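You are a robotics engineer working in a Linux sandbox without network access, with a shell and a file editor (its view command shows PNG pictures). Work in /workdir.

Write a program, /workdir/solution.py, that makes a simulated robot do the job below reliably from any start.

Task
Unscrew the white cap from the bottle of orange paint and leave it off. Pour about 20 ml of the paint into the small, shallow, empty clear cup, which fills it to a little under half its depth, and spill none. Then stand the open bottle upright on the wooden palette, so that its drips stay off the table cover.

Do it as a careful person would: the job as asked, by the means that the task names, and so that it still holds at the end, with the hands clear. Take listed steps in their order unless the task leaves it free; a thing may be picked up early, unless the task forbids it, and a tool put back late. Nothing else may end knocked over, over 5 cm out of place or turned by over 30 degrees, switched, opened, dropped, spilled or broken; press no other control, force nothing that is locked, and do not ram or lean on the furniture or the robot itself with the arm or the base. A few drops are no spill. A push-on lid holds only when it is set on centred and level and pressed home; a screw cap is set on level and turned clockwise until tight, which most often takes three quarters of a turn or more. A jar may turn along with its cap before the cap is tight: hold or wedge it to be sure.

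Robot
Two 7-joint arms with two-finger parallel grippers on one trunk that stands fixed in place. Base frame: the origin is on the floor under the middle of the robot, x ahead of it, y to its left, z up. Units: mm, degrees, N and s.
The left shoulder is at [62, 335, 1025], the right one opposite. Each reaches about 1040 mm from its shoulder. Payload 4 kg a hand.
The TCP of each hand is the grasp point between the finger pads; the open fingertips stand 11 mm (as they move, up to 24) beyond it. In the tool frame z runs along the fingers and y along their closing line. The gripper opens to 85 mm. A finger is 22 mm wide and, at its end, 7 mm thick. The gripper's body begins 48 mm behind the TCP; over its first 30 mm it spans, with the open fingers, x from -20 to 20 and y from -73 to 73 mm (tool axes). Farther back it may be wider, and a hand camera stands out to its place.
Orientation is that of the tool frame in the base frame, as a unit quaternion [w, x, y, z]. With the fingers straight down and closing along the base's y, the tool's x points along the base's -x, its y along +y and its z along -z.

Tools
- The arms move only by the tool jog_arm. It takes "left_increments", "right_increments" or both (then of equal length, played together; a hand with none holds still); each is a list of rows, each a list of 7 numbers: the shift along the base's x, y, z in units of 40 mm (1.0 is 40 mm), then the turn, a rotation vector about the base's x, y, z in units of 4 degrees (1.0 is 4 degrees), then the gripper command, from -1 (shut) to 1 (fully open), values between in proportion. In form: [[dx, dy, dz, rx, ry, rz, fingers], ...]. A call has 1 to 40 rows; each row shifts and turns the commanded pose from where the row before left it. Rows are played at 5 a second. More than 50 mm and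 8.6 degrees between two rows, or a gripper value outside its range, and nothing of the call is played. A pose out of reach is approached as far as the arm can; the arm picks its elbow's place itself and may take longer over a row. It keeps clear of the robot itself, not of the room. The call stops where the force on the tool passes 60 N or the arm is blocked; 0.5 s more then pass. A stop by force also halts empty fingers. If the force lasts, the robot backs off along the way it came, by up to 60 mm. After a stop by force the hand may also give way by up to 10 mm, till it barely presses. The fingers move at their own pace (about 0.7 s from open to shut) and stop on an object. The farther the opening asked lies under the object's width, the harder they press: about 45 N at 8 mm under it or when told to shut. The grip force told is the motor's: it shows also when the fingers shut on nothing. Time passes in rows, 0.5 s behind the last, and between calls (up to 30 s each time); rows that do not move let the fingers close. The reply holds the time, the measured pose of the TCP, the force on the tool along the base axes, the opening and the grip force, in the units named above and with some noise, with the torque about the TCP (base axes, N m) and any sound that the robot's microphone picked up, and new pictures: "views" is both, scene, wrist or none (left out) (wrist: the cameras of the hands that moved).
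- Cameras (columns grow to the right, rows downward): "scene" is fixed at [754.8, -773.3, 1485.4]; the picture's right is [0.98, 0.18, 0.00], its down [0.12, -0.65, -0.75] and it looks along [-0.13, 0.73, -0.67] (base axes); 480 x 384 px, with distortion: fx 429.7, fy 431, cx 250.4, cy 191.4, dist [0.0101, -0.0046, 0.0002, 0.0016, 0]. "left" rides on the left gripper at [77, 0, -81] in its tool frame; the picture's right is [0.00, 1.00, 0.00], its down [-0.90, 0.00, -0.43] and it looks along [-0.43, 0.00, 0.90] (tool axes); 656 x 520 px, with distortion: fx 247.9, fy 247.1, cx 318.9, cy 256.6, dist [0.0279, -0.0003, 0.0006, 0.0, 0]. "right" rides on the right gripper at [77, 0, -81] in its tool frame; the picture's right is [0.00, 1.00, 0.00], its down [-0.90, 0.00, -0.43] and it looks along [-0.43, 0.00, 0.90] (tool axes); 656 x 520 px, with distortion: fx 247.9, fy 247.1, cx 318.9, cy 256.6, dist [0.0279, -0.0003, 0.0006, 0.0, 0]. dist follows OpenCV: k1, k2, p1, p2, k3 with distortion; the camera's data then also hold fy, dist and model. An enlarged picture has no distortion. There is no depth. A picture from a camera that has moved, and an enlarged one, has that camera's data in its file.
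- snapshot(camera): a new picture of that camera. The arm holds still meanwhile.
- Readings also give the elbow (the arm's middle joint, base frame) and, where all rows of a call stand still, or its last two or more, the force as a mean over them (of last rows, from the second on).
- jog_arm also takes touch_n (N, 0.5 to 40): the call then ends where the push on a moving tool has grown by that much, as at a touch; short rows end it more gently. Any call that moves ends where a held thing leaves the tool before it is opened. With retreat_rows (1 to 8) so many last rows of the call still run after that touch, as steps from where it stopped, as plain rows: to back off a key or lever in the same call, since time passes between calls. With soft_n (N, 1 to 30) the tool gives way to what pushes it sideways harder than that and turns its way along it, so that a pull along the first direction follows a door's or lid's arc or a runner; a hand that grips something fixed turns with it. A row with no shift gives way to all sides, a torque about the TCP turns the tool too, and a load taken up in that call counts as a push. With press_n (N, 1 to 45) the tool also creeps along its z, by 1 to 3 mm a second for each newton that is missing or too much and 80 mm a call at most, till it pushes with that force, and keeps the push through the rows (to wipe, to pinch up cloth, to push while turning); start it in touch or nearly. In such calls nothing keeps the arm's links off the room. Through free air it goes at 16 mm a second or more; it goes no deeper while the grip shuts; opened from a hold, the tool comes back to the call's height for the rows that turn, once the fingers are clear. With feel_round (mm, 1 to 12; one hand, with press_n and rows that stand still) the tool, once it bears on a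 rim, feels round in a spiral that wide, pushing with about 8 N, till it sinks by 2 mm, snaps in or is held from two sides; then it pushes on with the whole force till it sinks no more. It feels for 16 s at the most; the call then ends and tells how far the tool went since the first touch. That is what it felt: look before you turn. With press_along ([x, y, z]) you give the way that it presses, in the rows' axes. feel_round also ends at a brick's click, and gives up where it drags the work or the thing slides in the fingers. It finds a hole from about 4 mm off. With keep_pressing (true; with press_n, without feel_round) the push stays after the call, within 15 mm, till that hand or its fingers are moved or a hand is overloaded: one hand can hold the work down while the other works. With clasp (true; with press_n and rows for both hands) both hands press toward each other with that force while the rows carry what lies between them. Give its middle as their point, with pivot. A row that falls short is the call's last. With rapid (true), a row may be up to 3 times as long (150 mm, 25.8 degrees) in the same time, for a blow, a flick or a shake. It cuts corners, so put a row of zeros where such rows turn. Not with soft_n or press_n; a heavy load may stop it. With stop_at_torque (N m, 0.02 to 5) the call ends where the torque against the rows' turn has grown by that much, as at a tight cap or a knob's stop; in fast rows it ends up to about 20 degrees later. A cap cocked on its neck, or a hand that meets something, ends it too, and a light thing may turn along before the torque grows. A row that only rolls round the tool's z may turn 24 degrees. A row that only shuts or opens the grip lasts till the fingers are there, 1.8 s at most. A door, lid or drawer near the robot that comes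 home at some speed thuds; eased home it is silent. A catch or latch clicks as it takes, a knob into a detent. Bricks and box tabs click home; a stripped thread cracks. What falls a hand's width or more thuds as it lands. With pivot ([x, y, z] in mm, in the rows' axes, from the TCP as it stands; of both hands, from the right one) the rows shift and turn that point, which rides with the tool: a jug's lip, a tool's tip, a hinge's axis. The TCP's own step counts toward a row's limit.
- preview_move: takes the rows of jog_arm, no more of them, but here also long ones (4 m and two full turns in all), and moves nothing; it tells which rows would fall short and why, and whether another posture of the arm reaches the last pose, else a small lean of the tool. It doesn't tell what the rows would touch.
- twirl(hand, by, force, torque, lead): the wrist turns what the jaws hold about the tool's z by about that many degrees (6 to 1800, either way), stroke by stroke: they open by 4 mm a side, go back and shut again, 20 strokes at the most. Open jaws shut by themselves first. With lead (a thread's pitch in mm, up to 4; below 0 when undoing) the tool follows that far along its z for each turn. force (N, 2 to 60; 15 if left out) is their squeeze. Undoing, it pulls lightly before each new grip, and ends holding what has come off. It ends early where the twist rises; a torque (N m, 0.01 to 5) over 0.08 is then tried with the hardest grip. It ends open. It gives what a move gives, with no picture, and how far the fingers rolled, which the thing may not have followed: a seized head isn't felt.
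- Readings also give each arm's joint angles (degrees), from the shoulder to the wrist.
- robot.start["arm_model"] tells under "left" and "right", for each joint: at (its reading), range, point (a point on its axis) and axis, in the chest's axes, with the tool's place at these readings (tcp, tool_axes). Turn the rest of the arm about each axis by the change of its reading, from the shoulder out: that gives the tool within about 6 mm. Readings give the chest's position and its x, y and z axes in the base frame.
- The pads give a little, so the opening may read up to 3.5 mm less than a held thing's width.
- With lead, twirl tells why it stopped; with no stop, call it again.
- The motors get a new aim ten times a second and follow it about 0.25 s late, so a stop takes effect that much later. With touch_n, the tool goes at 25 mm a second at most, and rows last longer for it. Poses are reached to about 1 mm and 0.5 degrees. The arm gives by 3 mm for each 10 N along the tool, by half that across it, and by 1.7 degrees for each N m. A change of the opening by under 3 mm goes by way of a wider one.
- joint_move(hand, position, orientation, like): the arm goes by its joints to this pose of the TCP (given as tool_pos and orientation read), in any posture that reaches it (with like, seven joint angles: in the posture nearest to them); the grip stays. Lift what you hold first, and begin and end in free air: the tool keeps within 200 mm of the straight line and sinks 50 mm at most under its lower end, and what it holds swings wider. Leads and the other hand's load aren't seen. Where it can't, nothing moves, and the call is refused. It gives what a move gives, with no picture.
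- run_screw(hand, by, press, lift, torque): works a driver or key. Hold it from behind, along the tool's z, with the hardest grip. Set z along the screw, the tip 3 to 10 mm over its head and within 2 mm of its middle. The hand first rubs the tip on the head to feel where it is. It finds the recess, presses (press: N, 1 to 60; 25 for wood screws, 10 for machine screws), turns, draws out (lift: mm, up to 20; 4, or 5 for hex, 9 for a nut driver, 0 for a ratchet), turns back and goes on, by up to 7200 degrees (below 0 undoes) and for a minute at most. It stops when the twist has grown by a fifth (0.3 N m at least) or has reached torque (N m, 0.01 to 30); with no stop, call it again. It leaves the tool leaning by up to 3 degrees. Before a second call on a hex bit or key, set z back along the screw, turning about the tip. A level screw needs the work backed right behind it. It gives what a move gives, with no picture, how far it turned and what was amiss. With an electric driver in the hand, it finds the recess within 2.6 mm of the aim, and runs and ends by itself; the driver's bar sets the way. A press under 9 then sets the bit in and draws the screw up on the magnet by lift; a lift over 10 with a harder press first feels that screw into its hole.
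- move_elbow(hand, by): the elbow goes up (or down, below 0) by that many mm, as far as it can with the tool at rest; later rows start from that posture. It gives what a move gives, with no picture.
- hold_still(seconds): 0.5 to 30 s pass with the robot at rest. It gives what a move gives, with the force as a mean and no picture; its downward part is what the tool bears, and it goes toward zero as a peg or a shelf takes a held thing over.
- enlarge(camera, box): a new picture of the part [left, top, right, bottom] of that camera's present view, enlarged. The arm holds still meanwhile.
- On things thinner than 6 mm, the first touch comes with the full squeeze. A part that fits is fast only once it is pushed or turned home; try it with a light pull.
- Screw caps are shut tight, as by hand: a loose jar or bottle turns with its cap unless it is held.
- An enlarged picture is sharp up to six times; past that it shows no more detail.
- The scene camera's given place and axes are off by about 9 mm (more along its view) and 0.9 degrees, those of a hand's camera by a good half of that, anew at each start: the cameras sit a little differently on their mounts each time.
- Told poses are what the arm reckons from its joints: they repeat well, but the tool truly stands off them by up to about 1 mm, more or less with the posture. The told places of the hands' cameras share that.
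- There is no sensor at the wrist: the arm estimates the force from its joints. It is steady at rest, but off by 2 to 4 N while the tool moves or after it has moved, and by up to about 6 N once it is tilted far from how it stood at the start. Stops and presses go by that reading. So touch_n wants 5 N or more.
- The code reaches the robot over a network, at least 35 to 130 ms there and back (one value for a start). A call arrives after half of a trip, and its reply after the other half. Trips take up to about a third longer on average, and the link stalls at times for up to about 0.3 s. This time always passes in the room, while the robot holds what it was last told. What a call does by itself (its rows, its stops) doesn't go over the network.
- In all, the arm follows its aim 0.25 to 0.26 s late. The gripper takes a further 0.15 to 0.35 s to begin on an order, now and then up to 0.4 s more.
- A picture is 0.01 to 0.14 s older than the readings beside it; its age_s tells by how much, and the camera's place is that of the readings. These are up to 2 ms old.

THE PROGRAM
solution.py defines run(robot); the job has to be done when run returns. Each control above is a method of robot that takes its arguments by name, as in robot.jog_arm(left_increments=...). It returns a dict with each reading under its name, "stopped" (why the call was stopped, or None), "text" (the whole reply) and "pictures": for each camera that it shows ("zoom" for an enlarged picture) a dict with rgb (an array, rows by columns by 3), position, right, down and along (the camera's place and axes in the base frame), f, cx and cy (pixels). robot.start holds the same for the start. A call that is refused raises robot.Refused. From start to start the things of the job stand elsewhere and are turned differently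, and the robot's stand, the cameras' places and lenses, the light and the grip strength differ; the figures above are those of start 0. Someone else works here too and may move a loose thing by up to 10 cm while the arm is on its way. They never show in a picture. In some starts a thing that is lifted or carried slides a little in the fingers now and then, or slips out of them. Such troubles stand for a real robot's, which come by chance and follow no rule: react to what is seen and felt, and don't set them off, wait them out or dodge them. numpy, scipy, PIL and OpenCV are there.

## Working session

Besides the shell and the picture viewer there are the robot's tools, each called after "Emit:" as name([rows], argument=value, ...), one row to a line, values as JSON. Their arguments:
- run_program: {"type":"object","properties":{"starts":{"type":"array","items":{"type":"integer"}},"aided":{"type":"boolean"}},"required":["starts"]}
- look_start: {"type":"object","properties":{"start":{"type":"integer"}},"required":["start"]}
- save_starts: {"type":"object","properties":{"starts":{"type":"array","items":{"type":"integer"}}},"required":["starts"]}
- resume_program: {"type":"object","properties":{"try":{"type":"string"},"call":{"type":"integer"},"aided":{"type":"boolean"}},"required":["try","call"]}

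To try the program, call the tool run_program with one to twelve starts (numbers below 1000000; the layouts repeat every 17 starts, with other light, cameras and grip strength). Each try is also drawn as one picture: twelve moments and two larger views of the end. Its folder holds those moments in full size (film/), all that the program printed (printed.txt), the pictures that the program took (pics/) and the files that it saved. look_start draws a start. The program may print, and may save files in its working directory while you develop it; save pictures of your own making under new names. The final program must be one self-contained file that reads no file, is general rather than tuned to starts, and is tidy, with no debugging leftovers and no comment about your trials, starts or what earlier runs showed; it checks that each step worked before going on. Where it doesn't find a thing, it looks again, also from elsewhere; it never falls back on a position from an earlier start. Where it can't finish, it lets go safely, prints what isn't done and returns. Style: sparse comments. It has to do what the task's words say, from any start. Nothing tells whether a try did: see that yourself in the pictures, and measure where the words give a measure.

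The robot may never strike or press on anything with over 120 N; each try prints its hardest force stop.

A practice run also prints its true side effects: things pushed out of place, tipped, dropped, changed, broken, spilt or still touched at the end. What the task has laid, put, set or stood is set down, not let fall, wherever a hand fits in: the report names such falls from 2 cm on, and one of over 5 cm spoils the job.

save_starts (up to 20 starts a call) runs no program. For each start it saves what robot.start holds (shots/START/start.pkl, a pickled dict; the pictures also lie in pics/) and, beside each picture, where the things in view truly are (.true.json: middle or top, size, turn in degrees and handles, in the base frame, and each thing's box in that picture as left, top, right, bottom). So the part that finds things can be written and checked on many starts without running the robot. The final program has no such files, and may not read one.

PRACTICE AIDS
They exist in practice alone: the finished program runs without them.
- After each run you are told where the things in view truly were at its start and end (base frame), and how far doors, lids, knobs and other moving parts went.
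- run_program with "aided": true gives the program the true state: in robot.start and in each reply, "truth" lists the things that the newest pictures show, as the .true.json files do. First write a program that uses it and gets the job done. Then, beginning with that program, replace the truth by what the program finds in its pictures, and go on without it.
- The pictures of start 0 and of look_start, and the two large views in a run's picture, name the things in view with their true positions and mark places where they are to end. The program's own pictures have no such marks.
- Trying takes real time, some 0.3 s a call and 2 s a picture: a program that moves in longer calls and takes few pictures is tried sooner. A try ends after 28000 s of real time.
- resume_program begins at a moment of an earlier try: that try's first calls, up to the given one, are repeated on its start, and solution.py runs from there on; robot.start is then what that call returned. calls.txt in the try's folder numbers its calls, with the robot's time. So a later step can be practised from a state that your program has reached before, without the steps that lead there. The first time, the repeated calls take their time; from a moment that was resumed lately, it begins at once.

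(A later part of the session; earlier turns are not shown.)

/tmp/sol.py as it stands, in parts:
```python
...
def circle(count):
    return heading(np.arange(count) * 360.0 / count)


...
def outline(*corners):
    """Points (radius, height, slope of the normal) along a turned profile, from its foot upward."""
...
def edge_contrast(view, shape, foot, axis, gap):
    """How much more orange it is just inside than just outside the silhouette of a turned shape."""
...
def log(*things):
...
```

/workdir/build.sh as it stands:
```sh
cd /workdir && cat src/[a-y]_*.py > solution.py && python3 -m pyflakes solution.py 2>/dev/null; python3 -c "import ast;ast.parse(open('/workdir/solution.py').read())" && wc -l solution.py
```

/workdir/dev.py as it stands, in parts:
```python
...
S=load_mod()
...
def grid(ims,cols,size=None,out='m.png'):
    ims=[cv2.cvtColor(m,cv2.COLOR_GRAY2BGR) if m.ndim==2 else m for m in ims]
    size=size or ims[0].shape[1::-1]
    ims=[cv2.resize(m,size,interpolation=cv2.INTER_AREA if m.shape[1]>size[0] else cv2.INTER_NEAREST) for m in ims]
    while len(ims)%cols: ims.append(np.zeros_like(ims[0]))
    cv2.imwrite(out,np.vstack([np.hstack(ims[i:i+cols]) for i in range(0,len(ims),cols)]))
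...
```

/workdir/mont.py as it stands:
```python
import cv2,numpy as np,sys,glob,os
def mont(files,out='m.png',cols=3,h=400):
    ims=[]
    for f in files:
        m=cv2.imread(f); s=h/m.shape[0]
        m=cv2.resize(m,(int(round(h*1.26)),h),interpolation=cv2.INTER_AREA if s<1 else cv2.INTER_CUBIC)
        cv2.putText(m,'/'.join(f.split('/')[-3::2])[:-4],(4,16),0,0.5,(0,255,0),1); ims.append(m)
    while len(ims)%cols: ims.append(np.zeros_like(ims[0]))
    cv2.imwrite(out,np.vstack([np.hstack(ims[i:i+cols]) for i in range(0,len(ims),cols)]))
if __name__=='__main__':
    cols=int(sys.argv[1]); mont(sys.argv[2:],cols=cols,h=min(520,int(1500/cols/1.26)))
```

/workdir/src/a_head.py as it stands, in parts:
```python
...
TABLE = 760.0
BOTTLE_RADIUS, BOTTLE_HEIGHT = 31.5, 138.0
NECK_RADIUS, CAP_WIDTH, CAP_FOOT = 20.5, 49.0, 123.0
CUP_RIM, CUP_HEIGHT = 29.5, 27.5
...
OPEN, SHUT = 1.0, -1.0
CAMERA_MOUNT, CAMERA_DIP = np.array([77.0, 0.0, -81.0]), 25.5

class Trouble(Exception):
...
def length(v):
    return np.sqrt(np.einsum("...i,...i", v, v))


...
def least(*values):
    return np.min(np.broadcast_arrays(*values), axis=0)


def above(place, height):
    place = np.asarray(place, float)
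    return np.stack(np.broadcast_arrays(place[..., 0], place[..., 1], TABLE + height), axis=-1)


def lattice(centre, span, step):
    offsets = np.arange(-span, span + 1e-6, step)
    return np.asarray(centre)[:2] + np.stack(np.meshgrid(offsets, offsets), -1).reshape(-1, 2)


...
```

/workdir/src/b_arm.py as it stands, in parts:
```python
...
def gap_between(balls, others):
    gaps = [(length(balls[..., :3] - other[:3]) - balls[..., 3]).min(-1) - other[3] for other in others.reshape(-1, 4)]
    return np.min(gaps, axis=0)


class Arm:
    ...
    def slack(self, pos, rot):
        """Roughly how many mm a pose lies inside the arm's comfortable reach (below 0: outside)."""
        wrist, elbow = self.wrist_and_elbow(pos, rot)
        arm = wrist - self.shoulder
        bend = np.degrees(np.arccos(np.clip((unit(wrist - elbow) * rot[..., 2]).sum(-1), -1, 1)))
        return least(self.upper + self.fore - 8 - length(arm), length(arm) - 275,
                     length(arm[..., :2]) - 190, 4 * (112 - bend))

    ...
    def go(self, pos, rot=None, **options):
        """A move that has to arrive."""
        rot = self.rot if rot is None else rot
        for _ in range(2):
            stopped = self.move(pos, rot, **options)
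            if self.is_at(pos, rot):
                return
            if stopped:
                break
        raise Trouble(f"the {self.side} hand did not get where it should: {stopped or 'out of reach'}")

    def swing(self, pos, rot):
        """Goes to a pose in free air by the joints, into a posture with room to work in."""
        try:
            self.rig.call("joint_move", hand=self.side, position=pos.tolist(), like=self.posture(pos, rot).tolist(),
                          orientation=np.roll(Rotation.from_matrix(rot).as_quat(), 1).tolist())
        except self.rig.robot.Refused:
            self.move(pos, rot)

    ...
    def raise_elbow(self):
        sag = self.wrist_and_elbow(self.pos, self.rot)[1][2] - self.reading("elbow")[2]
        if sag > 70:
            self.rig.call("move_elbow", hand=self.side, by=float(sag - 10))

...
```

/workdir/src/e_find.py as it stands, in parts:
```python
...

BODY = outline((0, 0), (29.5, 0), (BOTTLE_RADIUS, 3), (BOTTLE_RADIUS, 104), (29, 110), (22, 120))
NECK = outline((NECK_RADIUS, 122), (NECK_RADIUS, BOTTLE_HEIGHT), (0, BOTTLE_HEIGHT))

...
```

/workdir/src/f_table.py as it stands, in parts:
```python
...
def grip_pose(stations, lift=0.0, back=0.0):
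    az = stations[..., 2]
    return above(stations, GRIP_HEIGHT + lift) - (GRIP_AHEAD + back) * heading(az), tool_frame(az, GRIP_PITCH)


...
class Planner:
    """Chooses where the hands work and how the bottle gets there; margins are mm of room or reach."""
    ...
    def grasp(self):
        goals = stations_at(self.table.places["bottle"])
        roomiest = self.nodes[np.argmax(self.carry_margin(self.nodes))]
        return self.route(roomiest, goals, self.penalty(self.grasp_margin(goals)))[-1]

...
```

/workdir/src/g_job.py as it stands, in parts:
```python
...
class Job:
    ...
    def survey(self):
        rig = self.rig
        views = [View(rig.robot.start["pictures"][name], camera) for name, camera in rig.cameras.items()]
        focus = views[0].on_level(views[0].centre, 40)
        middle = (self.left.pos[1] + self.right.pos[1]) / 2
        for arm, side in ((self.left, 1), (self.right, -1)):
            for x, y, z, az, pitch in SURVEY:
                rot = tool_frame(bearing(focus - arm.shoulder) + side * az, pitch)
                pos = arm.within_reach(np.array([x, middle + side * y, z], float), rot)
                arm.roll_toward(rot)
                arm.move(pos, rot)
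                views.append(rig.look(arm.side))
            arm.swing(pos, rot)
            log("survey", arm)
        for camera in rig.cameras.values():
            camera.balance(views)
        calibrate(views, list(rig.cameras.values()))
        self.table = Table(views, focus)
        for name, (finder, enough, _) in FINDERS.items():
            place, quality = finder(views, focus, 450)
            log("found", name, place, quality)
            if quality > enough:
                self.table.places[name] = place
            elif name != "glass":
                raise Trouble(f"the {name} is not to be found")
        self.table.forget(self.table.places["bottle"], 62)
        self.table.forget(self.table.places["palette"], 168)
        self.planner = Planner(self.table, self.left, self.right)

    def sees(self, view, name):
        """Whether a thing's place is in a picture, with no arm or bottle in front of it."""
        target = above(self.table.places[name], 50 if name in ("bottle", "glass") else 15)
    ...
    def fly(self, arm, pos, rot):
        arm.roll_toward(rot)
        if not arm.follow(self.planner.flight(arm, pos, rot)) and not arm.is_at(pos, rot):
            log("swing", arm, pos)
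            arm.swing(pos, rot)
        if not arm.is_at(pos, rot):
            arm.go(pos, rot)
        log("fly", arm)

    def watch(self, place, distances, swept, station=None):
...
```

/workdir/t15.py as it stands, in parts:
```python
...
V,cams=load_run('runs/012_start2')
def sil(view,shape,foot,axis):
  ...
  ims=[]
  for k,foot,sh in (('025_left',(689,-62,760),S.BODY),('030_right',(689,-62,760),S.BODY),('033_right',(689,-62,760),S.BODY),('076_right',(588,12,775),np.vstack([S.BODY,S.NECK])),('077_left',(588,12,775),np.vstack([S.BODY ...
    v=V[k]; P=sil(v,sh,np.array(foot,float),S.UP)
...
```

View /workdir/m.png

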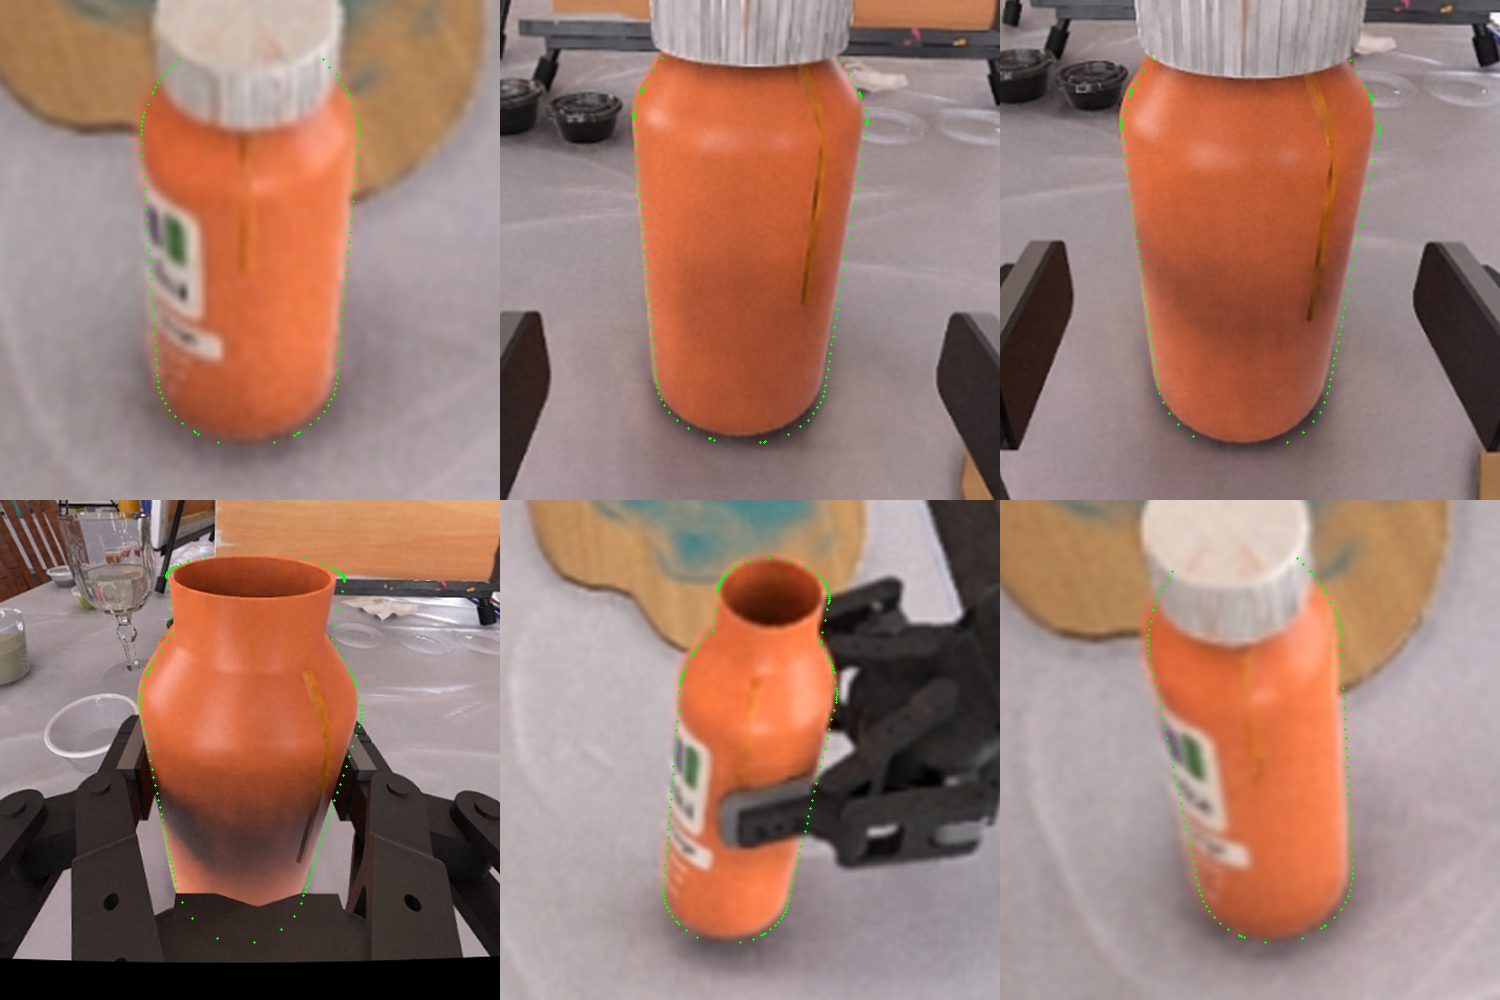

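```bash
cd /workdir && cat > t16.py <<'EOF'
from t15 import *
from scipy import optimize
def shapes(q):
    R,h1,r2,h2,rn,hn,H,rf=q
    body=S.outline((0,0),(rf,0),(R,3),(R,h1),(r2,h2),(rn+0.5,hn))
    return body,np.vstack([body,S.outline((rn,hn+1),(rn,H),(0,H))])
g1=['004_left','006_left','008_left','025_left','029_left','026_right','030_right','033_right','014_right','016_right']; g2=['076_right','077_left','076_right']
def sc(x,gap):
    b,n=shapes(x[:8])
    return np.mean([S.edge_contrast(V[k],b,np.r_[x[8:10],760],S.UP,gap) for k in g1])+np.mean([S.edge_contrast(V[k],n,np.r_[x[10:12],x[12]],S.UP,gap*0.7) for k in g2])
x=np.array([31,103,29.5,108,19.3,122,138,29,689,-62,588,12,775.])
for gap in (2,1.2,0.9):
    x=optimize.minimize(lambda x:-sc(x,gap),x,method='Powell',options=dict(xtol=0.02,ftol=1e-4,direc=np.eye(13)*0.3),bounds=[(v-3,v+3) for v in x]).x; print(x,sc(x,gap))
b,n=shapes(x[:8]); ims=[]
for k,foot,sh in [(k,np.r_[x[8:10],760],b) for k in('025_left','030_right','033_right','008_left')]+[(k,x[10:13],n) for k in g2[:2]]:
    v=V[k]; P=sil(v,sh,np.array(foot,float),S.UP)
    c=(P.min(0)+P.max(0))/2; r=(P.max(0)-P.min(0)).max()*0.65; z=500/(2*r)
    M=np.array([[z,0,250-z*c[0]],[0,z,250-z*c[1]]]); m=cv2.warpAffine(v.rgb[...,::-1].copy(),M,(500,500),flags=cv2.INTER_CUBIC)
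    for p in P@M[:,:2].T+M[:,2]: cv2.circle(m,tuple(p.round().astype(int)),1,(0,255,0),-1)
    ims.append(m)
grid(ims,3)
EOF
python3 t16.py
```

```text
[ 30.2 104.5  30.7 107.3  19.1 124.4 137.7  26.7 689.  -60.4 587.1  12.3 775.2] 1.1089054495354485
[ 30.5 106.1  30.3 107.8  18.8 125.3 137.8  26.1 689.  -60.5 587.4  12.4 775.3] 0.866663963827887
[ 30.7 105.1  30.3 107.8  18.8 125.8 137.8  26.2 689.1 -60.4 587.5  12.3 775.3] 0.7363705088271344
```

View /workdir/m.png

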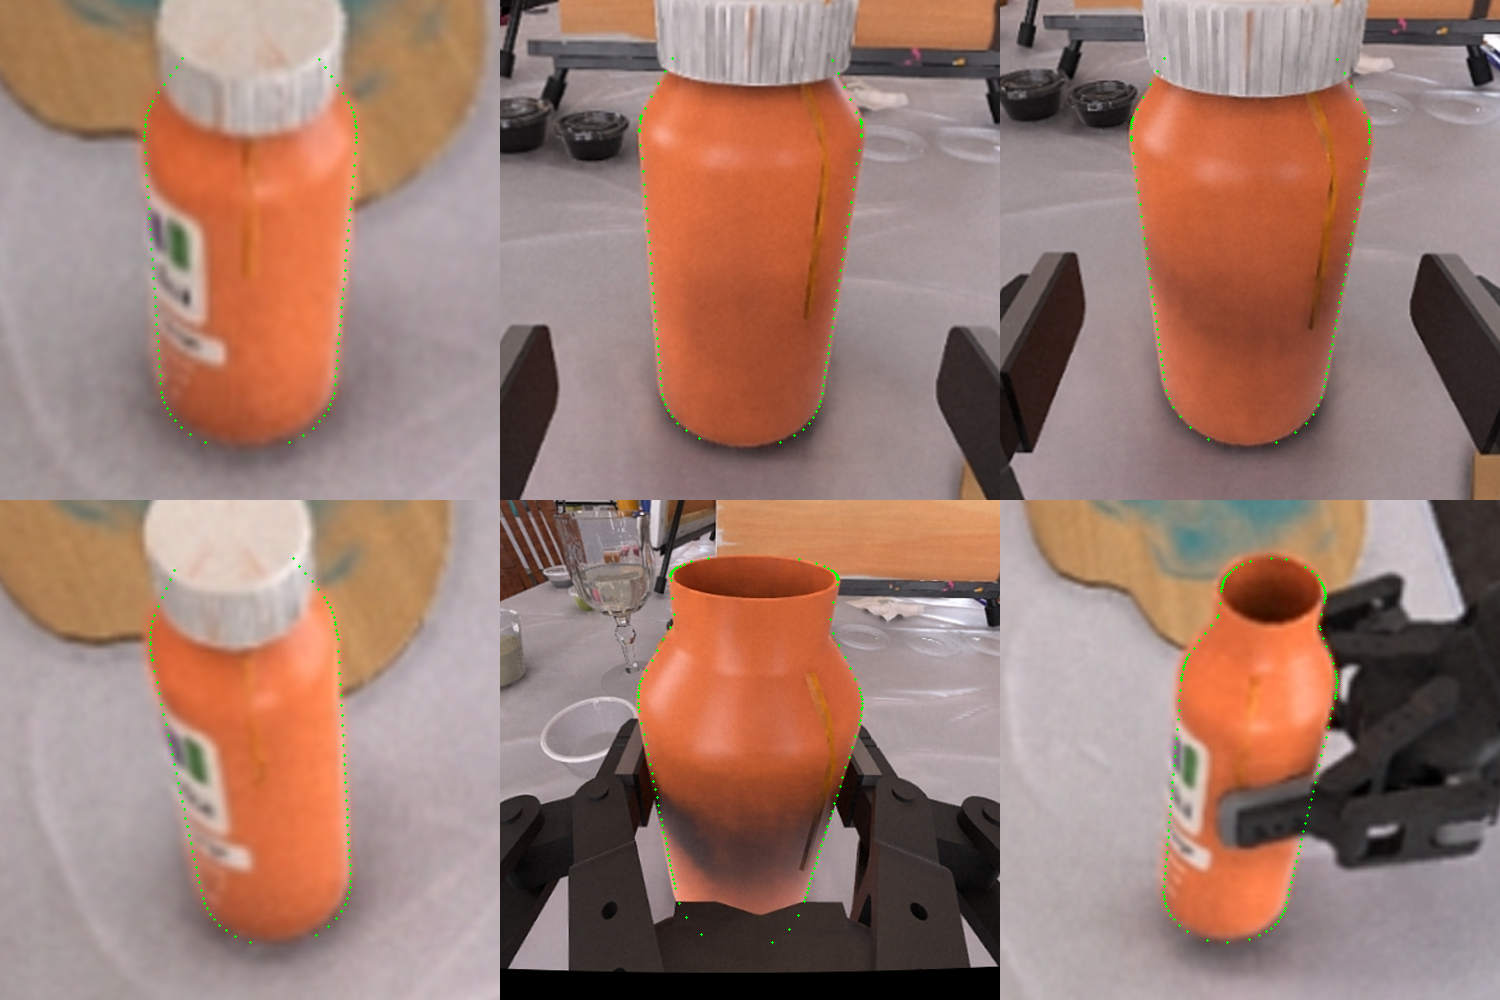

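```bash
cd /workdir && python3 - <<'EOF'
def sub(p,a,b,n=1):
    s=open(p).read(); assert a in s,(p,a); open(p,'w').write(s.replace(a,b))
sub('src/a_head.py','31.5, 138.0','30.8, 138.0'); sub('src/a_head.py','20.5, 49.0, 123.0','19.0, 49.0, 123.0')
sub('src/a_head.py','CAMERA_MOUNT, CAMERA_DIP = np.array([77.0, 0.0, -81.0]), 25.5','CAMERA_MOUNT = np.array([77.0, 0.0, -81.0])')
sub('src/e_find.py','(0, 0), (29.5, 0), (BOTTLE_RADIUS, 3), (BOTTLE_RADIUS, 104), (29, 110), (22, 120))','(0, 0), (26.5, 0), (BOTTLE_RADIUS, 3), (BOTTLE_RADIUS, 105), (30.2, 108), (22.5, 120.5))')
sub('src/e_find.py','(NECK_RADIUS, 122)','(NECK_RADIUS, 127)')
s=open('src/f_table.py').read()
s+='''
    def staging(self, station):
        """A roomy pose in free air in which the right arm can take up its posture for a station."""
        pos, rot = above(lattice(self.right.pos, 300, 30), 330), grip_pose(station)[1]
        balls = self.right.balls(pos, rot)
        room = least(self.table.gap(balls), gap_between(balls, self.left.balls(self.left.pos, self.left.rot)),
                     3 * self.right.slack(pos, rot), 220)
        return pos[np.argmax(room - length(pos - grip_pose(station)[0]) / 5)], rot
'''
open('src/f_table.py','w').write(s)
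sub('src/g_job.py','''            arm.swing(pos, rot)
            log("survey", arm)
''','''            log("survey", arm)
        self.left.swing(self.left.pos, self.left.rot)
''')
sub('src/g_job.py','''        self.planner = Planner(self.table, self.left, self.right)
''','''        self.planner = Planner(self.table, self.left, self.right)
        self.right.swing(*self.planner.staging(self.planner.grasp()))
        log("staged", self.right, self.left)
''')
sub('src/g_job.py','''            arm.go(pos, rot)
        log("fly", arm)''','''            arm.go(pos, rot)
        arm.raise_elbow()
        log("fly", arm)''')
sub('src/b_arm.py','''        raise Trouble(f"the {self.side} hand did''','''        log("go failed", self, pos, self.rig.last["text"][:600])
        raise Trouble(f"the {self.side} hand did''')
EOF
sh build.sh
```

```text
1173 solution.py
```

Emit:
run_program(starts=[2], aided=true)

```text
start 2: the program ran to its end; ended at 214 s after 178 calls; force stops 0; side effects: none; picture: runs/013_start2/film.png
truly, at the start (base frame, mm): paint bottle middle [689.0, -62.0, 829.0], turned 130.0 degrees; portion cup middle [565.0, 138.0, 775.0], turned 127.0 degrees; paint palette middle [806.0, -255.0, 762.0], turned 135.0 degrees; white wine glass middle [627.0, 213.0, 835.0], turned 135.0 degrees; round brush middle [501.0, 326.0, 828.0], turned -45.0 degrees; small rinse cup middle [524.0, 303.0, 790.0], turned 135.0 degrees; bottle cap middle [689.0, -62.0, 892.0], turned 130.0 degrees
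truly, at the end (base frame, mm): paint bottle middle [827.0, -280.0, 833.0], turned 85.0 degrees; portion cup middle [565.0, 138.0, 775.0], turned 127.0 degrees; paint palette middle [806.0, -255.0, 762.0], turned 135.0 degrees; white wine glass middle [627.0, 213.0, 835.0], turned 135.0 degrees; cup lid middle [969.0, -171.0, 791.0], turned 20.0 degrees; cup of mauve paint middle [969.0, -171.0, 775.0], turned 20.0 degrees; bottle cap middle [434.0, 195.0, 769.0], turned 58.0 degrees; round brush middle [501.0, 326.0, 828.0], turned -45.0 degrees; small rinse cup middle [524.0, 303.0, 790.0], turned 135.0 degrees; cup lid middle [758.0, 184.0, 784.0], turned 22.0 degrees; small cup of black paint middle [758.0, 184.0, 771.0], turned 22.0 degrees; cup of black paint middle [717.0, 238.0, 774.0], turned 58.0 degrees; cup lid middle [997.0, 3.0, 761.0], turned -119.0 degrees; table easel middle [956.0, 195.0, 960.0], turned -44.0 degrees; sunset painting middle [972.0, 180.0, 1030.0], turned -44.0 degrees; cup lid middle [941.0, 51.0, 761.0], turned 177.0 degrees
truly, parts that move: easel arm turns from 26 (shut) to 100 (open) degrees: 63 at the start, 63 to 63 on the way, 63 at the end
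```

```bash
cd /workdir; cat runs/013_start2/log.txt | cut -c1-210; ls runs/013_start2/pics | grep zoom.png | tr '\n' ' '
```

```text
7 survey [l t=10 p=[ 500.  292. 1090.] j=[109. -49.  78.  95.  24.  68.  43.] F=[ 2. -3. -2.] op=85.2 ez=1306]
14 survey [r t=23 p=[ 499. -369. 1089.] j=[120. -14. 145.  96. -30.  70.  93.] F=[1. 1. 1.] op=85.2 ez=1434]
15 found bottle [689.8, -61.2] 0.58 TRUE [689.0, -62.0, 829.0] 0
15 found cup [566.0, 137.7] 0.13 TRUE [565.0, 138.0, 775.0] 0
15 found glass [628.6, 213.0] 0.10 TRUE [627.0, 213.0, 835.0] 0
15 found palette [805.5, -257.2] 1.00 TRUE [806.0, -255.0, 762.0] 0
16 staged [r t=49 p=[ 680.  -68. 1090.] j=[  3.  34.  -1. 109.  56. -60. -30.] F=[-0.  2. -0.] op=85.2 ez=1375] [l t=49 p=[ 500.  292. 1089.] j=[-18.  14.   1.  94. -38.  76.  99.] F=[ 0. -2. -3.] op=85.2 ez=14
16 watch 47.08
17 fly [l t=52 p=[ 531.  240. 1044.] j=[-21.  18.  -3. 109. -60.  61. 116.] F=[ 1. -1. -3.] op=85.2 ez=1426]
18 fly [r t=54 p=[ 642. -118.  984.] j=[ -4.  46.   0. 119.  56. -75. -13.] F=[-0.  2.  1.] op=85.2 ez=1319]
20   relook bottle ['left', 'right'] [690.5, -56.9] 0.64 4.37 TRUE [689.0, -62.0, 829.0] 0
20   relook cup ['left', 'right'] [566.5, 137.0] 0.14 0.86 TRUE [565.0, 138.0, 775.0] 0
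20   relook glass ['left', 'right'] [630.4, 214.8] 0.08 2.60 TRUE [627.0, 213.0, 835.0] 0
21 approach [r t=57 p=[ 643. -114.  834.] j=[ -3.  68.  -0. 112.  53. -84.   1.] F=[ 1.  2. -1.] op=85.2 ez=1180] None
23   relook bottle ['left', 'right'] [691.3, -57.3] 0.90 0.92 TRUE [689.0, -62.0, 829.0] 0
23   relook cup ['left', 'right'] [566.3, 137.1] 0.14 0.68 TRUE [565.0, 138.0, 775.0] 0
23   relook glass ['left', 'right'] [628.7, 213.1] 0.09 0.20 TRUE [627.0, 213.0, 835.0] 0
24 approach [r t=58 p=[667. -87. 834.] j=[  0.  68.  -1. 108.  50. -81.  -2.] F=[-2.  0.  0.] op=85.2 ez=1179] None
26   relook bottle ['left', 'right'] [691.6, -57.0] 0.84 0.40 TRUE [689.0, -62.0, 829.0] 0
26   relook cup ['left', 'right'] [566.2, 136.8] 0.15 0.90 TRUE [565.0, 138.0, 775.0] 0
26   relook glass ['left', 'right'] [628.1, 212.7] 0.09 0.53 TRUE [627.0, 213.0, 835.0] 0
27 approach [r t=60 p=[689. -60. 834.] j=[  3.  69.  -3. 104.  47. -77.  -3.] F=[-1.  0.  1.] op=85.2 ez=1177] None
29 closed [r t=62 p=[689. -60. 834.] j=[  3.  69.  -3. 104.  47. -77.  -3.] F=[-1.  0.  1.] op=61.2 ez=1177] [-2.4, 0.1, -0.1, -0.5] 0.53 TRUE [689.0, -61.0, 829.0] 0
29 route [[691.6, -57.0, 50.0], [590.1, 15.9, 50.0]]
29 watch 50.83
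30 fly [l t=65 p=[ 503.  270. 1036.] j=[-22.  18.  -1. 103. -47.  69. 114.] F=[ 5. -1. -2.] op=85.2 ez=1424]
31   relook cup ['left'] [566.0, 136.7] 0.14 1.00 TRUE [565.0, 138.0, 775.0] 0
31   relook glass ['left'] [628.2, 212.6] 0.11 0.51 TRUE [627.0, 213.0, 835.0] 0
33   seat [-2.4, -0.0, -0.2, 0.1] 0.54 [r t=66 p=[689. -60. 849.] j=[  2.  67.  -3. 105.  48. -76.  -5.] F=[ 1.  1. -3.] op=61.2 ez=1192] TRUE [689.0, -61.0, 844.0] 0
34   relook cup ['left'] [565.9, 136.7] 0.14 1.03 TRUE [565.0, 138.0, 775.0] 0
34   relook glass ['left'] [628.4, 212.5] 0.12 0.46 TRUE [627.0, 213.0, 835.0] 0
36   seat [-2.5, -0.0, 0.0, -0.1] 0.54 [r t=68 p=[638. -24. 851.] j=[  6.  66.  -6. 114.  41. -80.   4.] F=[-1.  2. -2.] op=61.2 ez=1197] TRUE [638.0, -25.0, 846.0] 0
37   relook cup ['left'] [565.9, 136.8] 0.14 0.93 TRUE [565.0, 138.0, 775.0] 0
37   relook glass ['left'] [628.4, 212.6] 0.12 0.44 TRUE [627.0, 213.0, 835.0] 0
37   relook palette ['left'] [834.0, -272.0] 0.73 32.14 TRUE [806.0, -255.0, 762.0] 0
37 route [[640.9, -20.6, 50.0], [590.1, 15.9, 50.0]]
37 watch 50.83
38   relook cup ['left'] [565.9, 136.7] 0.14 0.98 TRUE [565.0, 138.0, 775.0] 0
38   relook glass ['left'] [628.1, 212.6] 0.12 0.56 TRUE [627.0, 213.0, 835.0] 0
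38   relook palette ['left'] [833.1, -271.8] 0.72 0.90 TRUE [806.0, -255.0, 762.0] 0
40   seat [-2.8, -0.1, -0.0, 0.2] 0.54 [r t=70 p=[639. -24. 850.] j=[  6.  66.  -6. 113.  41. -80.   4.] F=[ 0.  1. -1.] op=61.2 ez=1196] TRUE [639.0, -24.0, 845.0] 0
41   relook cup ['left'] [565.9, 136.7] 0.14 0.98 TRUE [565.0, 138.0, 775.0] 0
41   relook glass ['left'] [628.3, 212.6] 0.12 0.48 TRUE [627.0, 213.0, 835.0] 0
41   relook palette ['left'] [832.1, -271.7] 0.73 1.93 TRUE [806.0, -255.0, 762.0] 0
43   seat [-2.3, 0.0, -0.1, 0.4] 0.52 [r t=72 p=[588.  13. 850.] j=[ 11.  67.  -8. 120.  34. -86.  10.] F=[-2.  4. -2.] op=61.2 ez=1188] TRUE [588.0, 12.0, 845.0] 1
44   relook cup ['left'] [565.7, 137.0] 0.15 0.77 TRUE [565.0, 138.0, 775.0] 0
44   relook glass ['left'] [628.0, 212.6] 0.12 0.63 TRUE [627.0, 213.0, 835.0] 0
44   relook palette ['left'] [805.5, -255.9] 0.98 32.70 TRUE [806.0, -255.0, 762.0] 0
44 route [[590.1, 15.9, 50.0], [590.1, 15.9, 50.0]]
44 watch 50.83
45   relook cup ['left'] [565.6, 137.1] 0.15 0.66 TRUE [565.0, 138.0, 775.0] 0
45   relook glass ['left'] [628.3, 212.6] 0.12 0.40 TRUE [627.0, 213.0, 835.0] 0
45   relook palette ['left'] [805.7, -256.1] 0.99 0.28 TRUE [806.0, -255.0, 762.0] 0
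47   seat [-2.9, -0.0, 0.3, 0.2] 0.52 [r t=73 p=[587.  13. 850.] j=[ 11.  67.  -8. 121.  34. -85.  10.] F=[-0.  3. -2.] op=61.2 ez=1192] TRUE [588.0, 13.0, 845.0] 0
48   relook cup ['left'] [565.7, 137.0] 0.15 0.77 TRUE [565.0, 138.0, 775.0] 0
48   relook glass ['left'] [628.0, 212.5] 0.12 0.72 TRUE [627.0, 213.0, 835.0] 0
48   relook palette ['left'] [805.9, -256.2] 0.99 0.48 TRUE [806.0, -255.0, 762.0] 0
50 set down [r t=76 p=[588.  13. 834.] j=[ 11.  70.  -8. 119.  34. -87.  11.] F=[-2.  1. -0.] op=61.2 ez=1172] None TRUE [588.0, 12.0, 845.0] 0
51 fly [l t=80 p=[588.  14. 998.] j=[35. 46. 11. 47. -8. 88.  5.] F=[ 2.  0. -1.] op=85.2 ez=1319]
55 at cap [l t=86 p=[588.  14. 906.] j=[ 14.  56. -45.  57.  37.  80.  79.] F=[0. 1. 0.] op=68.4 ez=1267]
56 STOP twirl it has come off its thread and is still held
56 twirl [l t=113 p=[588.  13. 916.] j=[ 31.  48.  -0.  57.   0.  75. -81.] F=[ 0. -1. -4.] op=48.4 ez=1307] it has come off its thread and is still held
57 lift [l t=115 p=[588.  13. 934.] j=[ 31.  47.   0.  55.   0.  78. -81.] F=[ 1. -0. -2.] op=48.4 ez=1311] None
60 fly [l t=121 p=[ 434.  196. 1000.] j=[-26.  29. -68.  97.  28.  74. -27.] F=[ 3. -1. -2.] op=48.4 ez=1395]
62 cap down [l t=124 p=[435. 196. 782.] j=[-12.  46. -47. 114.  51.  43. -47.] F=[1. 1. 2.] op=48.4 ez=1318] None
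65 route [[590.1, 15.9, 50.0], [607.0, 66.7, 30.0]]
65 watch 52.08
67 fly [l t=136 p=[ 398.  348. 1036.] j=[-108.   15.  -78.  122.  -36.   55.  105.] F=[ 2. -2. -3.] op=84.8 ez=1432]
68   relook cup ['left'] [566.8, 136.8] 0.14 1.15 TRUE [565.0, 138.0, 775.0] 0
68   relook glass ['left'] [628.4, 213.6] 0.11 0.71 TRUE [627.0, 213.0, 835.0] 0
70   seat [-2.5, -0.4, -0.0, 0.4] 0.65 [r t=137 p=[587.  14. 850.] j=[ 11.  67.  -9. 120.  34. -86.  11.] F=[-2.  0. -4.] op=61.2 ez=1190] TRUE [588.0, 13.0, 845.0] 0
71   relook cup ['left'] [566.8, 136.8] 0.14 1.17 TRUE [565.0, 138.0, 775.0] 0
71   relook glass ['left'] [628.6, 213.6] 0.11 0.65 TRUE [627.0, 213.0, 835.0] 0
73   seat [-2.4, -0.5, -0.4, 0.4] 0.59 [r t=139 p=[604.  64. 850.] j=[ 19.  72. -29. 116.  -1. -90.  28.] F=[ 0.  3. -1.] op=61.2 ez=1155] TRUE [588.0, 13.0, 845.0] 0
74   relook cup ['left'] [566.5, 138.2] 0.15 0.71 TRUE [565.0, 138.0, 775.0] 0
74   relook glass ['left'] [628.3, 213.6] 0.11 0.71 TRUE [627.0, 213.0, 835.0] 0
76 rim [565.6, 137.6] 0.30 TRUE [565.0, 138.0, 775.0] 0
78   seat [-2.5, -0.7, -0.3, 0.5] 0.66 [r t=142 p=[596.  80. 851.] j=[ 29.  70. -22. 115. -11. -92.  45.] F=[-0. -0. -3.] op=61.2 ez=1172] TRUE [588.0, 13.0, 845.0] 0
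80   seat [-2.0, -1.0, -0.3, -0.2] 0.71 [r t=144 p=[595.  82. 850.] j=[ 37.  69. -14. 114. -17. -93.  62.] F=[-0.  4. -3.] op=61.2 ez=1174] TRUE [588.0, 13.0, 845.0] 0
82 pour 145.10 54 0.00 0.00
84 pour 146.30 58 0.00 0.00
86 pour 147.30 62 0.00 0.00
88 pour 148.50 66 0.00 0.00
90 pour 149.50 70 0.00 0.00
92 pour 150.80 74 0.00 0.00
94 pour 151.80 75 0.00 0.00
96 pour 152.80 76 0.00 0.00
98 pour 153.80 77 0.00 0.00
100 pour 154.90 78 0.00 0.00
102 pour 155.90 79 0.01 0.01
104 pour 157.00 80 2.85 2.59
106 pour 158.00 80 4.48 1.63
108 pour 159.10 80 6.01 1.39
110 pour 160.10 80 6.98 0.97
112 pour 161.10 80 7.48 0.50
114 pour 162.10 80.40 7.23 -0.25
116 pour 163.10 80.80 7.83 0.60
118 pour 164.20 81.20 9.79 1.78
120 pour 165.20 81.20 10.98 1.19
122 pour 166.20 81.20 13.32 2.34
124 pour 167.20 81.20 13.57 0.24
126 pour 168.20 81.60 15.04 1.47
128 pour 169.20 81.60 15.74 0.70
130 pour 170.30 82.00 17.21 1.34
132 pour 171.30 82.00 19.30 2.09
134 after 172.70 19.36
136 after 174.30 20.66
138 after 175.90 20.79
140   seat [-2.2, -0.7, -0.2, 0.1] 0.69 [r t=178 p=[599.  77. 848.] j=[ 41.  70.  -8. 113. -20. -93.  73.] F=[-1.  1. -2.] op=61.2 ez=1171] TRUE [588.0, 13.0, 845.0] 0
142 poured 20.74
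142 route [[607.0, 66.7, 30.0], [805.5, -255.9, 10.0]]
142 watch 52.08
144 fly [l t=192 p=[ 520.   67. 1053.] j=[-41.  24. -69. 124.  49.  -7. -19.] F=[ 0. -0. -4.] op=84.8 ez=1412]
145   relook glass ['left'] [554.0, 125.5] 0.03 114.93 TRUE [627.0, 213.0, 835.0] 0
145   relook palette ['left'] [808.6, -256.8] 0.99 3.19 TRUE [806.0, -255.0, 762.0] 0
147   seat [-2.7, -0.3, -0.2, 0.3] 0.54 [r t=193 p=[604.  64. 850.] j=[ 20.  72. -29. 116.  -2. -90.  27.] F=[-0.  2. -1.] op=61.2 ez=1158] TRUE [588.0, 13.0, 845.0] 0
148   relook cup ['left'] [618.7, 249.8] 0.02 124.14 TRUE [565.0, 138.0, 775.0] 0
148   relook glass ['left'] [697.2, 184.6] 0.02 74.21 TRUE [627.0, 213.0, 835.0] 0
148   relook palette ['left'] [808.5, -256.8] 0.99 3.13 TRUE [806.0, -255.0, 762.0] 0
150   seat [-4.4, -0.3, -0.1, -0.2] 0.59 [r t=194 p=[643.   1. 851.] j=[ 13.  71. -26. 117.   1. -89.  25.] F=[-1.  0. -4.] op=60.0 ez=1165] TRUE [642.0, 0.0, 846.0] 1
151   relook cup ['left'] [618.8, 247.9] 0.02 122.39 TRUE [565.0, 138.0, 775.0] 0
151   relook glass ['left'] [617.2, 114.5] 0.03 99.11 TRUE [627.0, 213.0, 835.0] 0
151   relook palette ['left'] [808.7, -256.7] 0.99 3.25 TRUE [806.0, -255.0, 762.0] 0
153   seat [-4.3, 0.2, 0.2, -0.9] 0.63 [r t=196 p=[683. -64. 849.] j=[  7.  70. -23. 116.   4. -86.  22.] F=[-1.  2.  1.] op=60.0 ez=1172] TRUE [682.0, -65.0, 844.0] 1
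154   relook cup ['left'] [605.2, 211.4] 0.03 83.78 TRUE [565.0, 138.0, 775.0] 0
154   relook glass ['left'] [677.7, 135.1] 0.03 92.06 TRUE [627.0, 213.0, 835.0] 0
154   relook palette ['left'] [831.4, -278.8] 0.74 34.54 TRUE [806.0, -255.0, 762.0] 0
154 route [[686.4, -62.3, 22.0], [831.4, -278.8, 10.0]]
154 watch 52.08
155 fly [l t=199 p=[ 546.   44. 1053.] j=[-29.  24. -59. 120.  46.  -8. -17.] F=[ 2. -3. -3.] op=84.8 ez=1412]
156   relook cup ['left'] [634.3, 192.4] 0.02 87.81 TRUE [565.0, 138.0, 775.0] 0
156   relook glass ['left'] [705.4, 113.3] 0.03 125.87 TRUE [627.0, 213.0, 835.0] 0
156   relook palette ['left'] [824.9, -273.3] 0.81 8.48 TRUE [806.0, -255.0, 762.0] 0
158   seat [-4.0, -0.4, 0.3, -1.1] 0.65 [r t=200 p=[683. -64. 850.] j=[  7.  70. -23. 116.   4. -87.  22.] F=[ 1.  1. -0.] op=60.0 ez=1169] TRUE [682.0, -65.0, 845.0] 1
159   relook cup ['left'] [647.4, 231.6] 0.03 124.58 TRUE [565.0, 138.0, 775.0] 0
159   relook glass ['left'] [705.7, 111.7] 0.03 127.33 TRUE [627.0, 213.0, 835.0] 0
159   relook palette ['left'] [823.0, -271.5] 0.83 11.16 TRUE [806.0, -255.0, 762.0] 0
161   seat [-4.1, -0.6, 0.0, 0.3] 0.65 [r t=202 p=[ 719. -118.  850.] j=[  1.  69. -21. 113.   8. -82.  20.] F=[-0.  2. -1.] op=60.0 ez=1176] TRUE [718.0, -119.0, 846.0] 1
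162   relook cup ['left'] [647.0, 229.8] 0.02 122.93 TRUE [565.0, 138.0, 775.0] 0
162   relook glass ['left'] [638.3, 175.2] 0.04 38.97 TRUE [627.0, 213.0, 835.0] 0
162   relook palette ['left'] [817.1, -234.6] -1.00 46.43 TRUE [806.0, -255.0, 762.0] 0
164   seat [-4.0, -0.7, 0.3, -0.0] 0.70 [r t=204 p=[ 755. -172.  850.] j=[ -4.  69. -19. 110.  10. -78.  17.] F=[ 2.  2. -2.] op=60.0 ez=1179] TRUE [754.0, -173.0, 845.0] 1
165   relook cup ['left'] [647.6, 232.0] 0.03 125.05 TRUE [565.0, 138.0, 775.0] 0
165   relook glass ['left'] [705.3, 114.5] 0.03 124.82 TRUE [627.0, 213.0, 835.0] 0
167   seat [-4.2, -0.9, -0.0, 0.3] 0.72 [r t=205 p=[ 791. -225.  850.] j=[ -8.  68. -17. 105.  13. -72.  14.] F=[ 1.  2. -1.] op=60.0 ez=1181] TRUE [790.0, -226.0, 846.0] 1
168   relook cup ['left'] [647.4, 232.2] 0.03 125.04 TRUE [565.0, 138.0, 775.0] 0
168   relook glass ['left'] [703.9, 177.3] 0.02 83.39 TRUE [627.0, 213.0, 835.0] 0
170   seat [-4.0, -0.7, -0.2, -0.2] 0.76 [r t=207 p=[ 828. -279.  850.] j=[-11.  69. -16.  98.  14. -67.  11.] F=[-1.  4. -2.] op=60.0 ez=1176] TRUE [827.0, -280.0, 845.0] 1
171   relook cup ['left'] [647.4, 232.3] 0.02 125.13 TRUE [565.0, 138.0, 775.0] 0
171   relook glass ['left'] [678.3, 127.0] 0.03 99.26 TRUE [627.0, 213.0, 835.0] 0
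173 set down [r t=210 p=[ 828. -279.  838.] j=[-11.  71. -16.  97.  14. -68.  11.] F=[1. 2. 2.] op=60.0 ez=1166] None TRUE [827.0, -280.0, 845.0] 1
178   relook bottle ['left', 'right'] [834.3, -287.2] 0.63 9.44 TRUE [827.0, -280.0, 833.0] 0
178   relook palette ['left'] [810.5, -283.0] -0.71 21.29 TRUE [806.0, -255.0, 762.0] 0
091_zoom.png 098_zoom.png 100_zoom.png 102_zoom.png 104_zoom.png 106_zoom.png 108_zoom.png 111_zoom.png 113_zoom.png 115_zoom.png 117_zoom.png 119_zoom.png 121_zoom.png 123_zoom.png 125_zoom.png 128_zoom.png 130_zoom.png 132_zoom.png 134_zoom.png 136_zoom.png 138_zoom.png 140_zoom.png 142_zoom.png 144_zoom.png 147_zoom.png 149_zoom.png 151_zoom.png 153_zoom.png 155_zoom.png 157_zoom.png 162_zoom.png 
```

View /workdir/runs/013_start2/film.png

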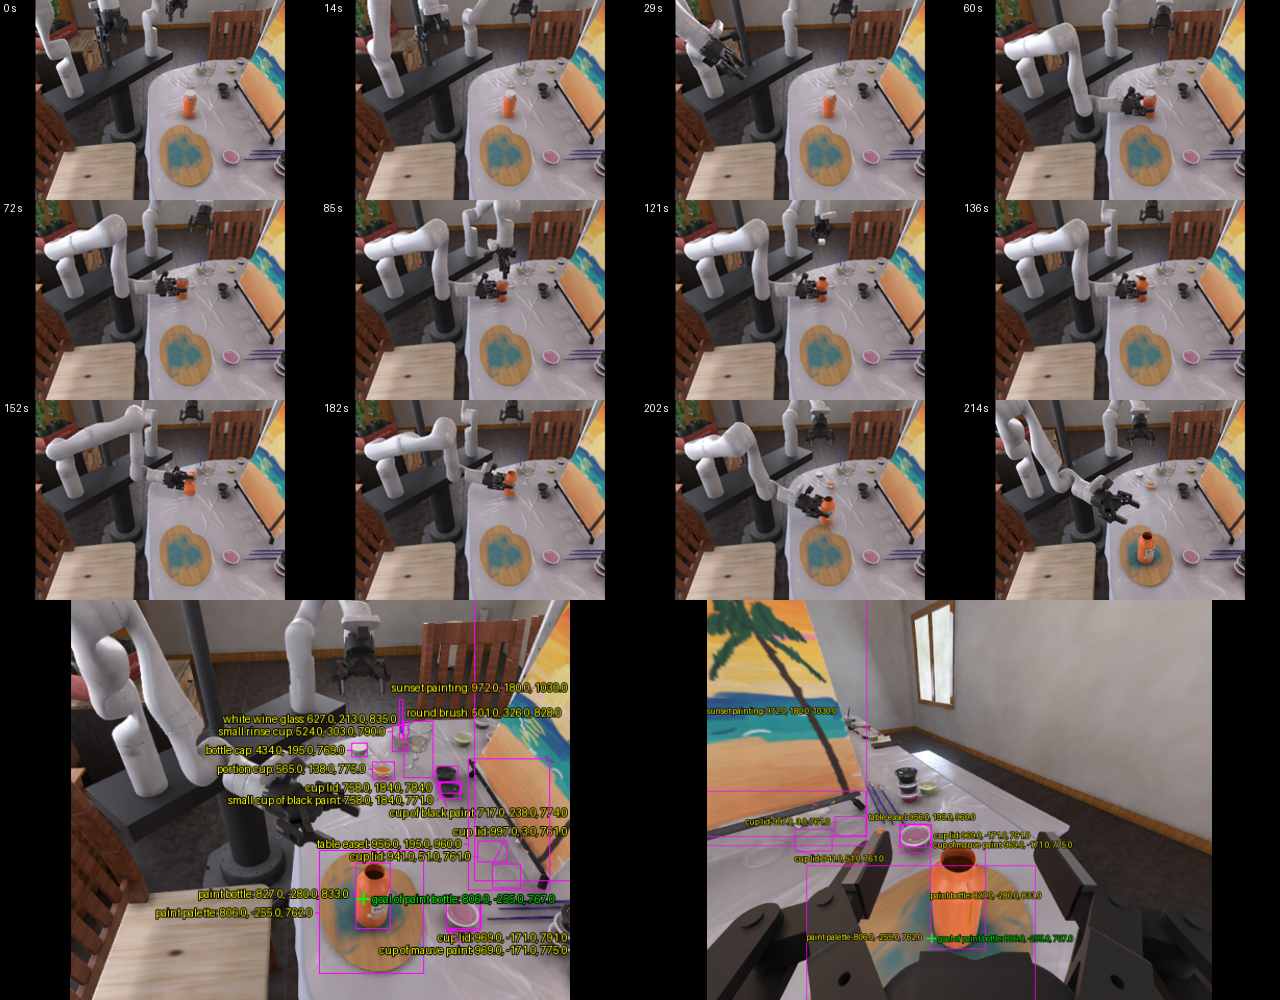

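```bash
cd /workdir && python3 mont.py 4 runs/013_start2/pics/{091,100,119,121,125,134,140,147,151,153,155,162}_zoom.png
```

```text
(no output)
```

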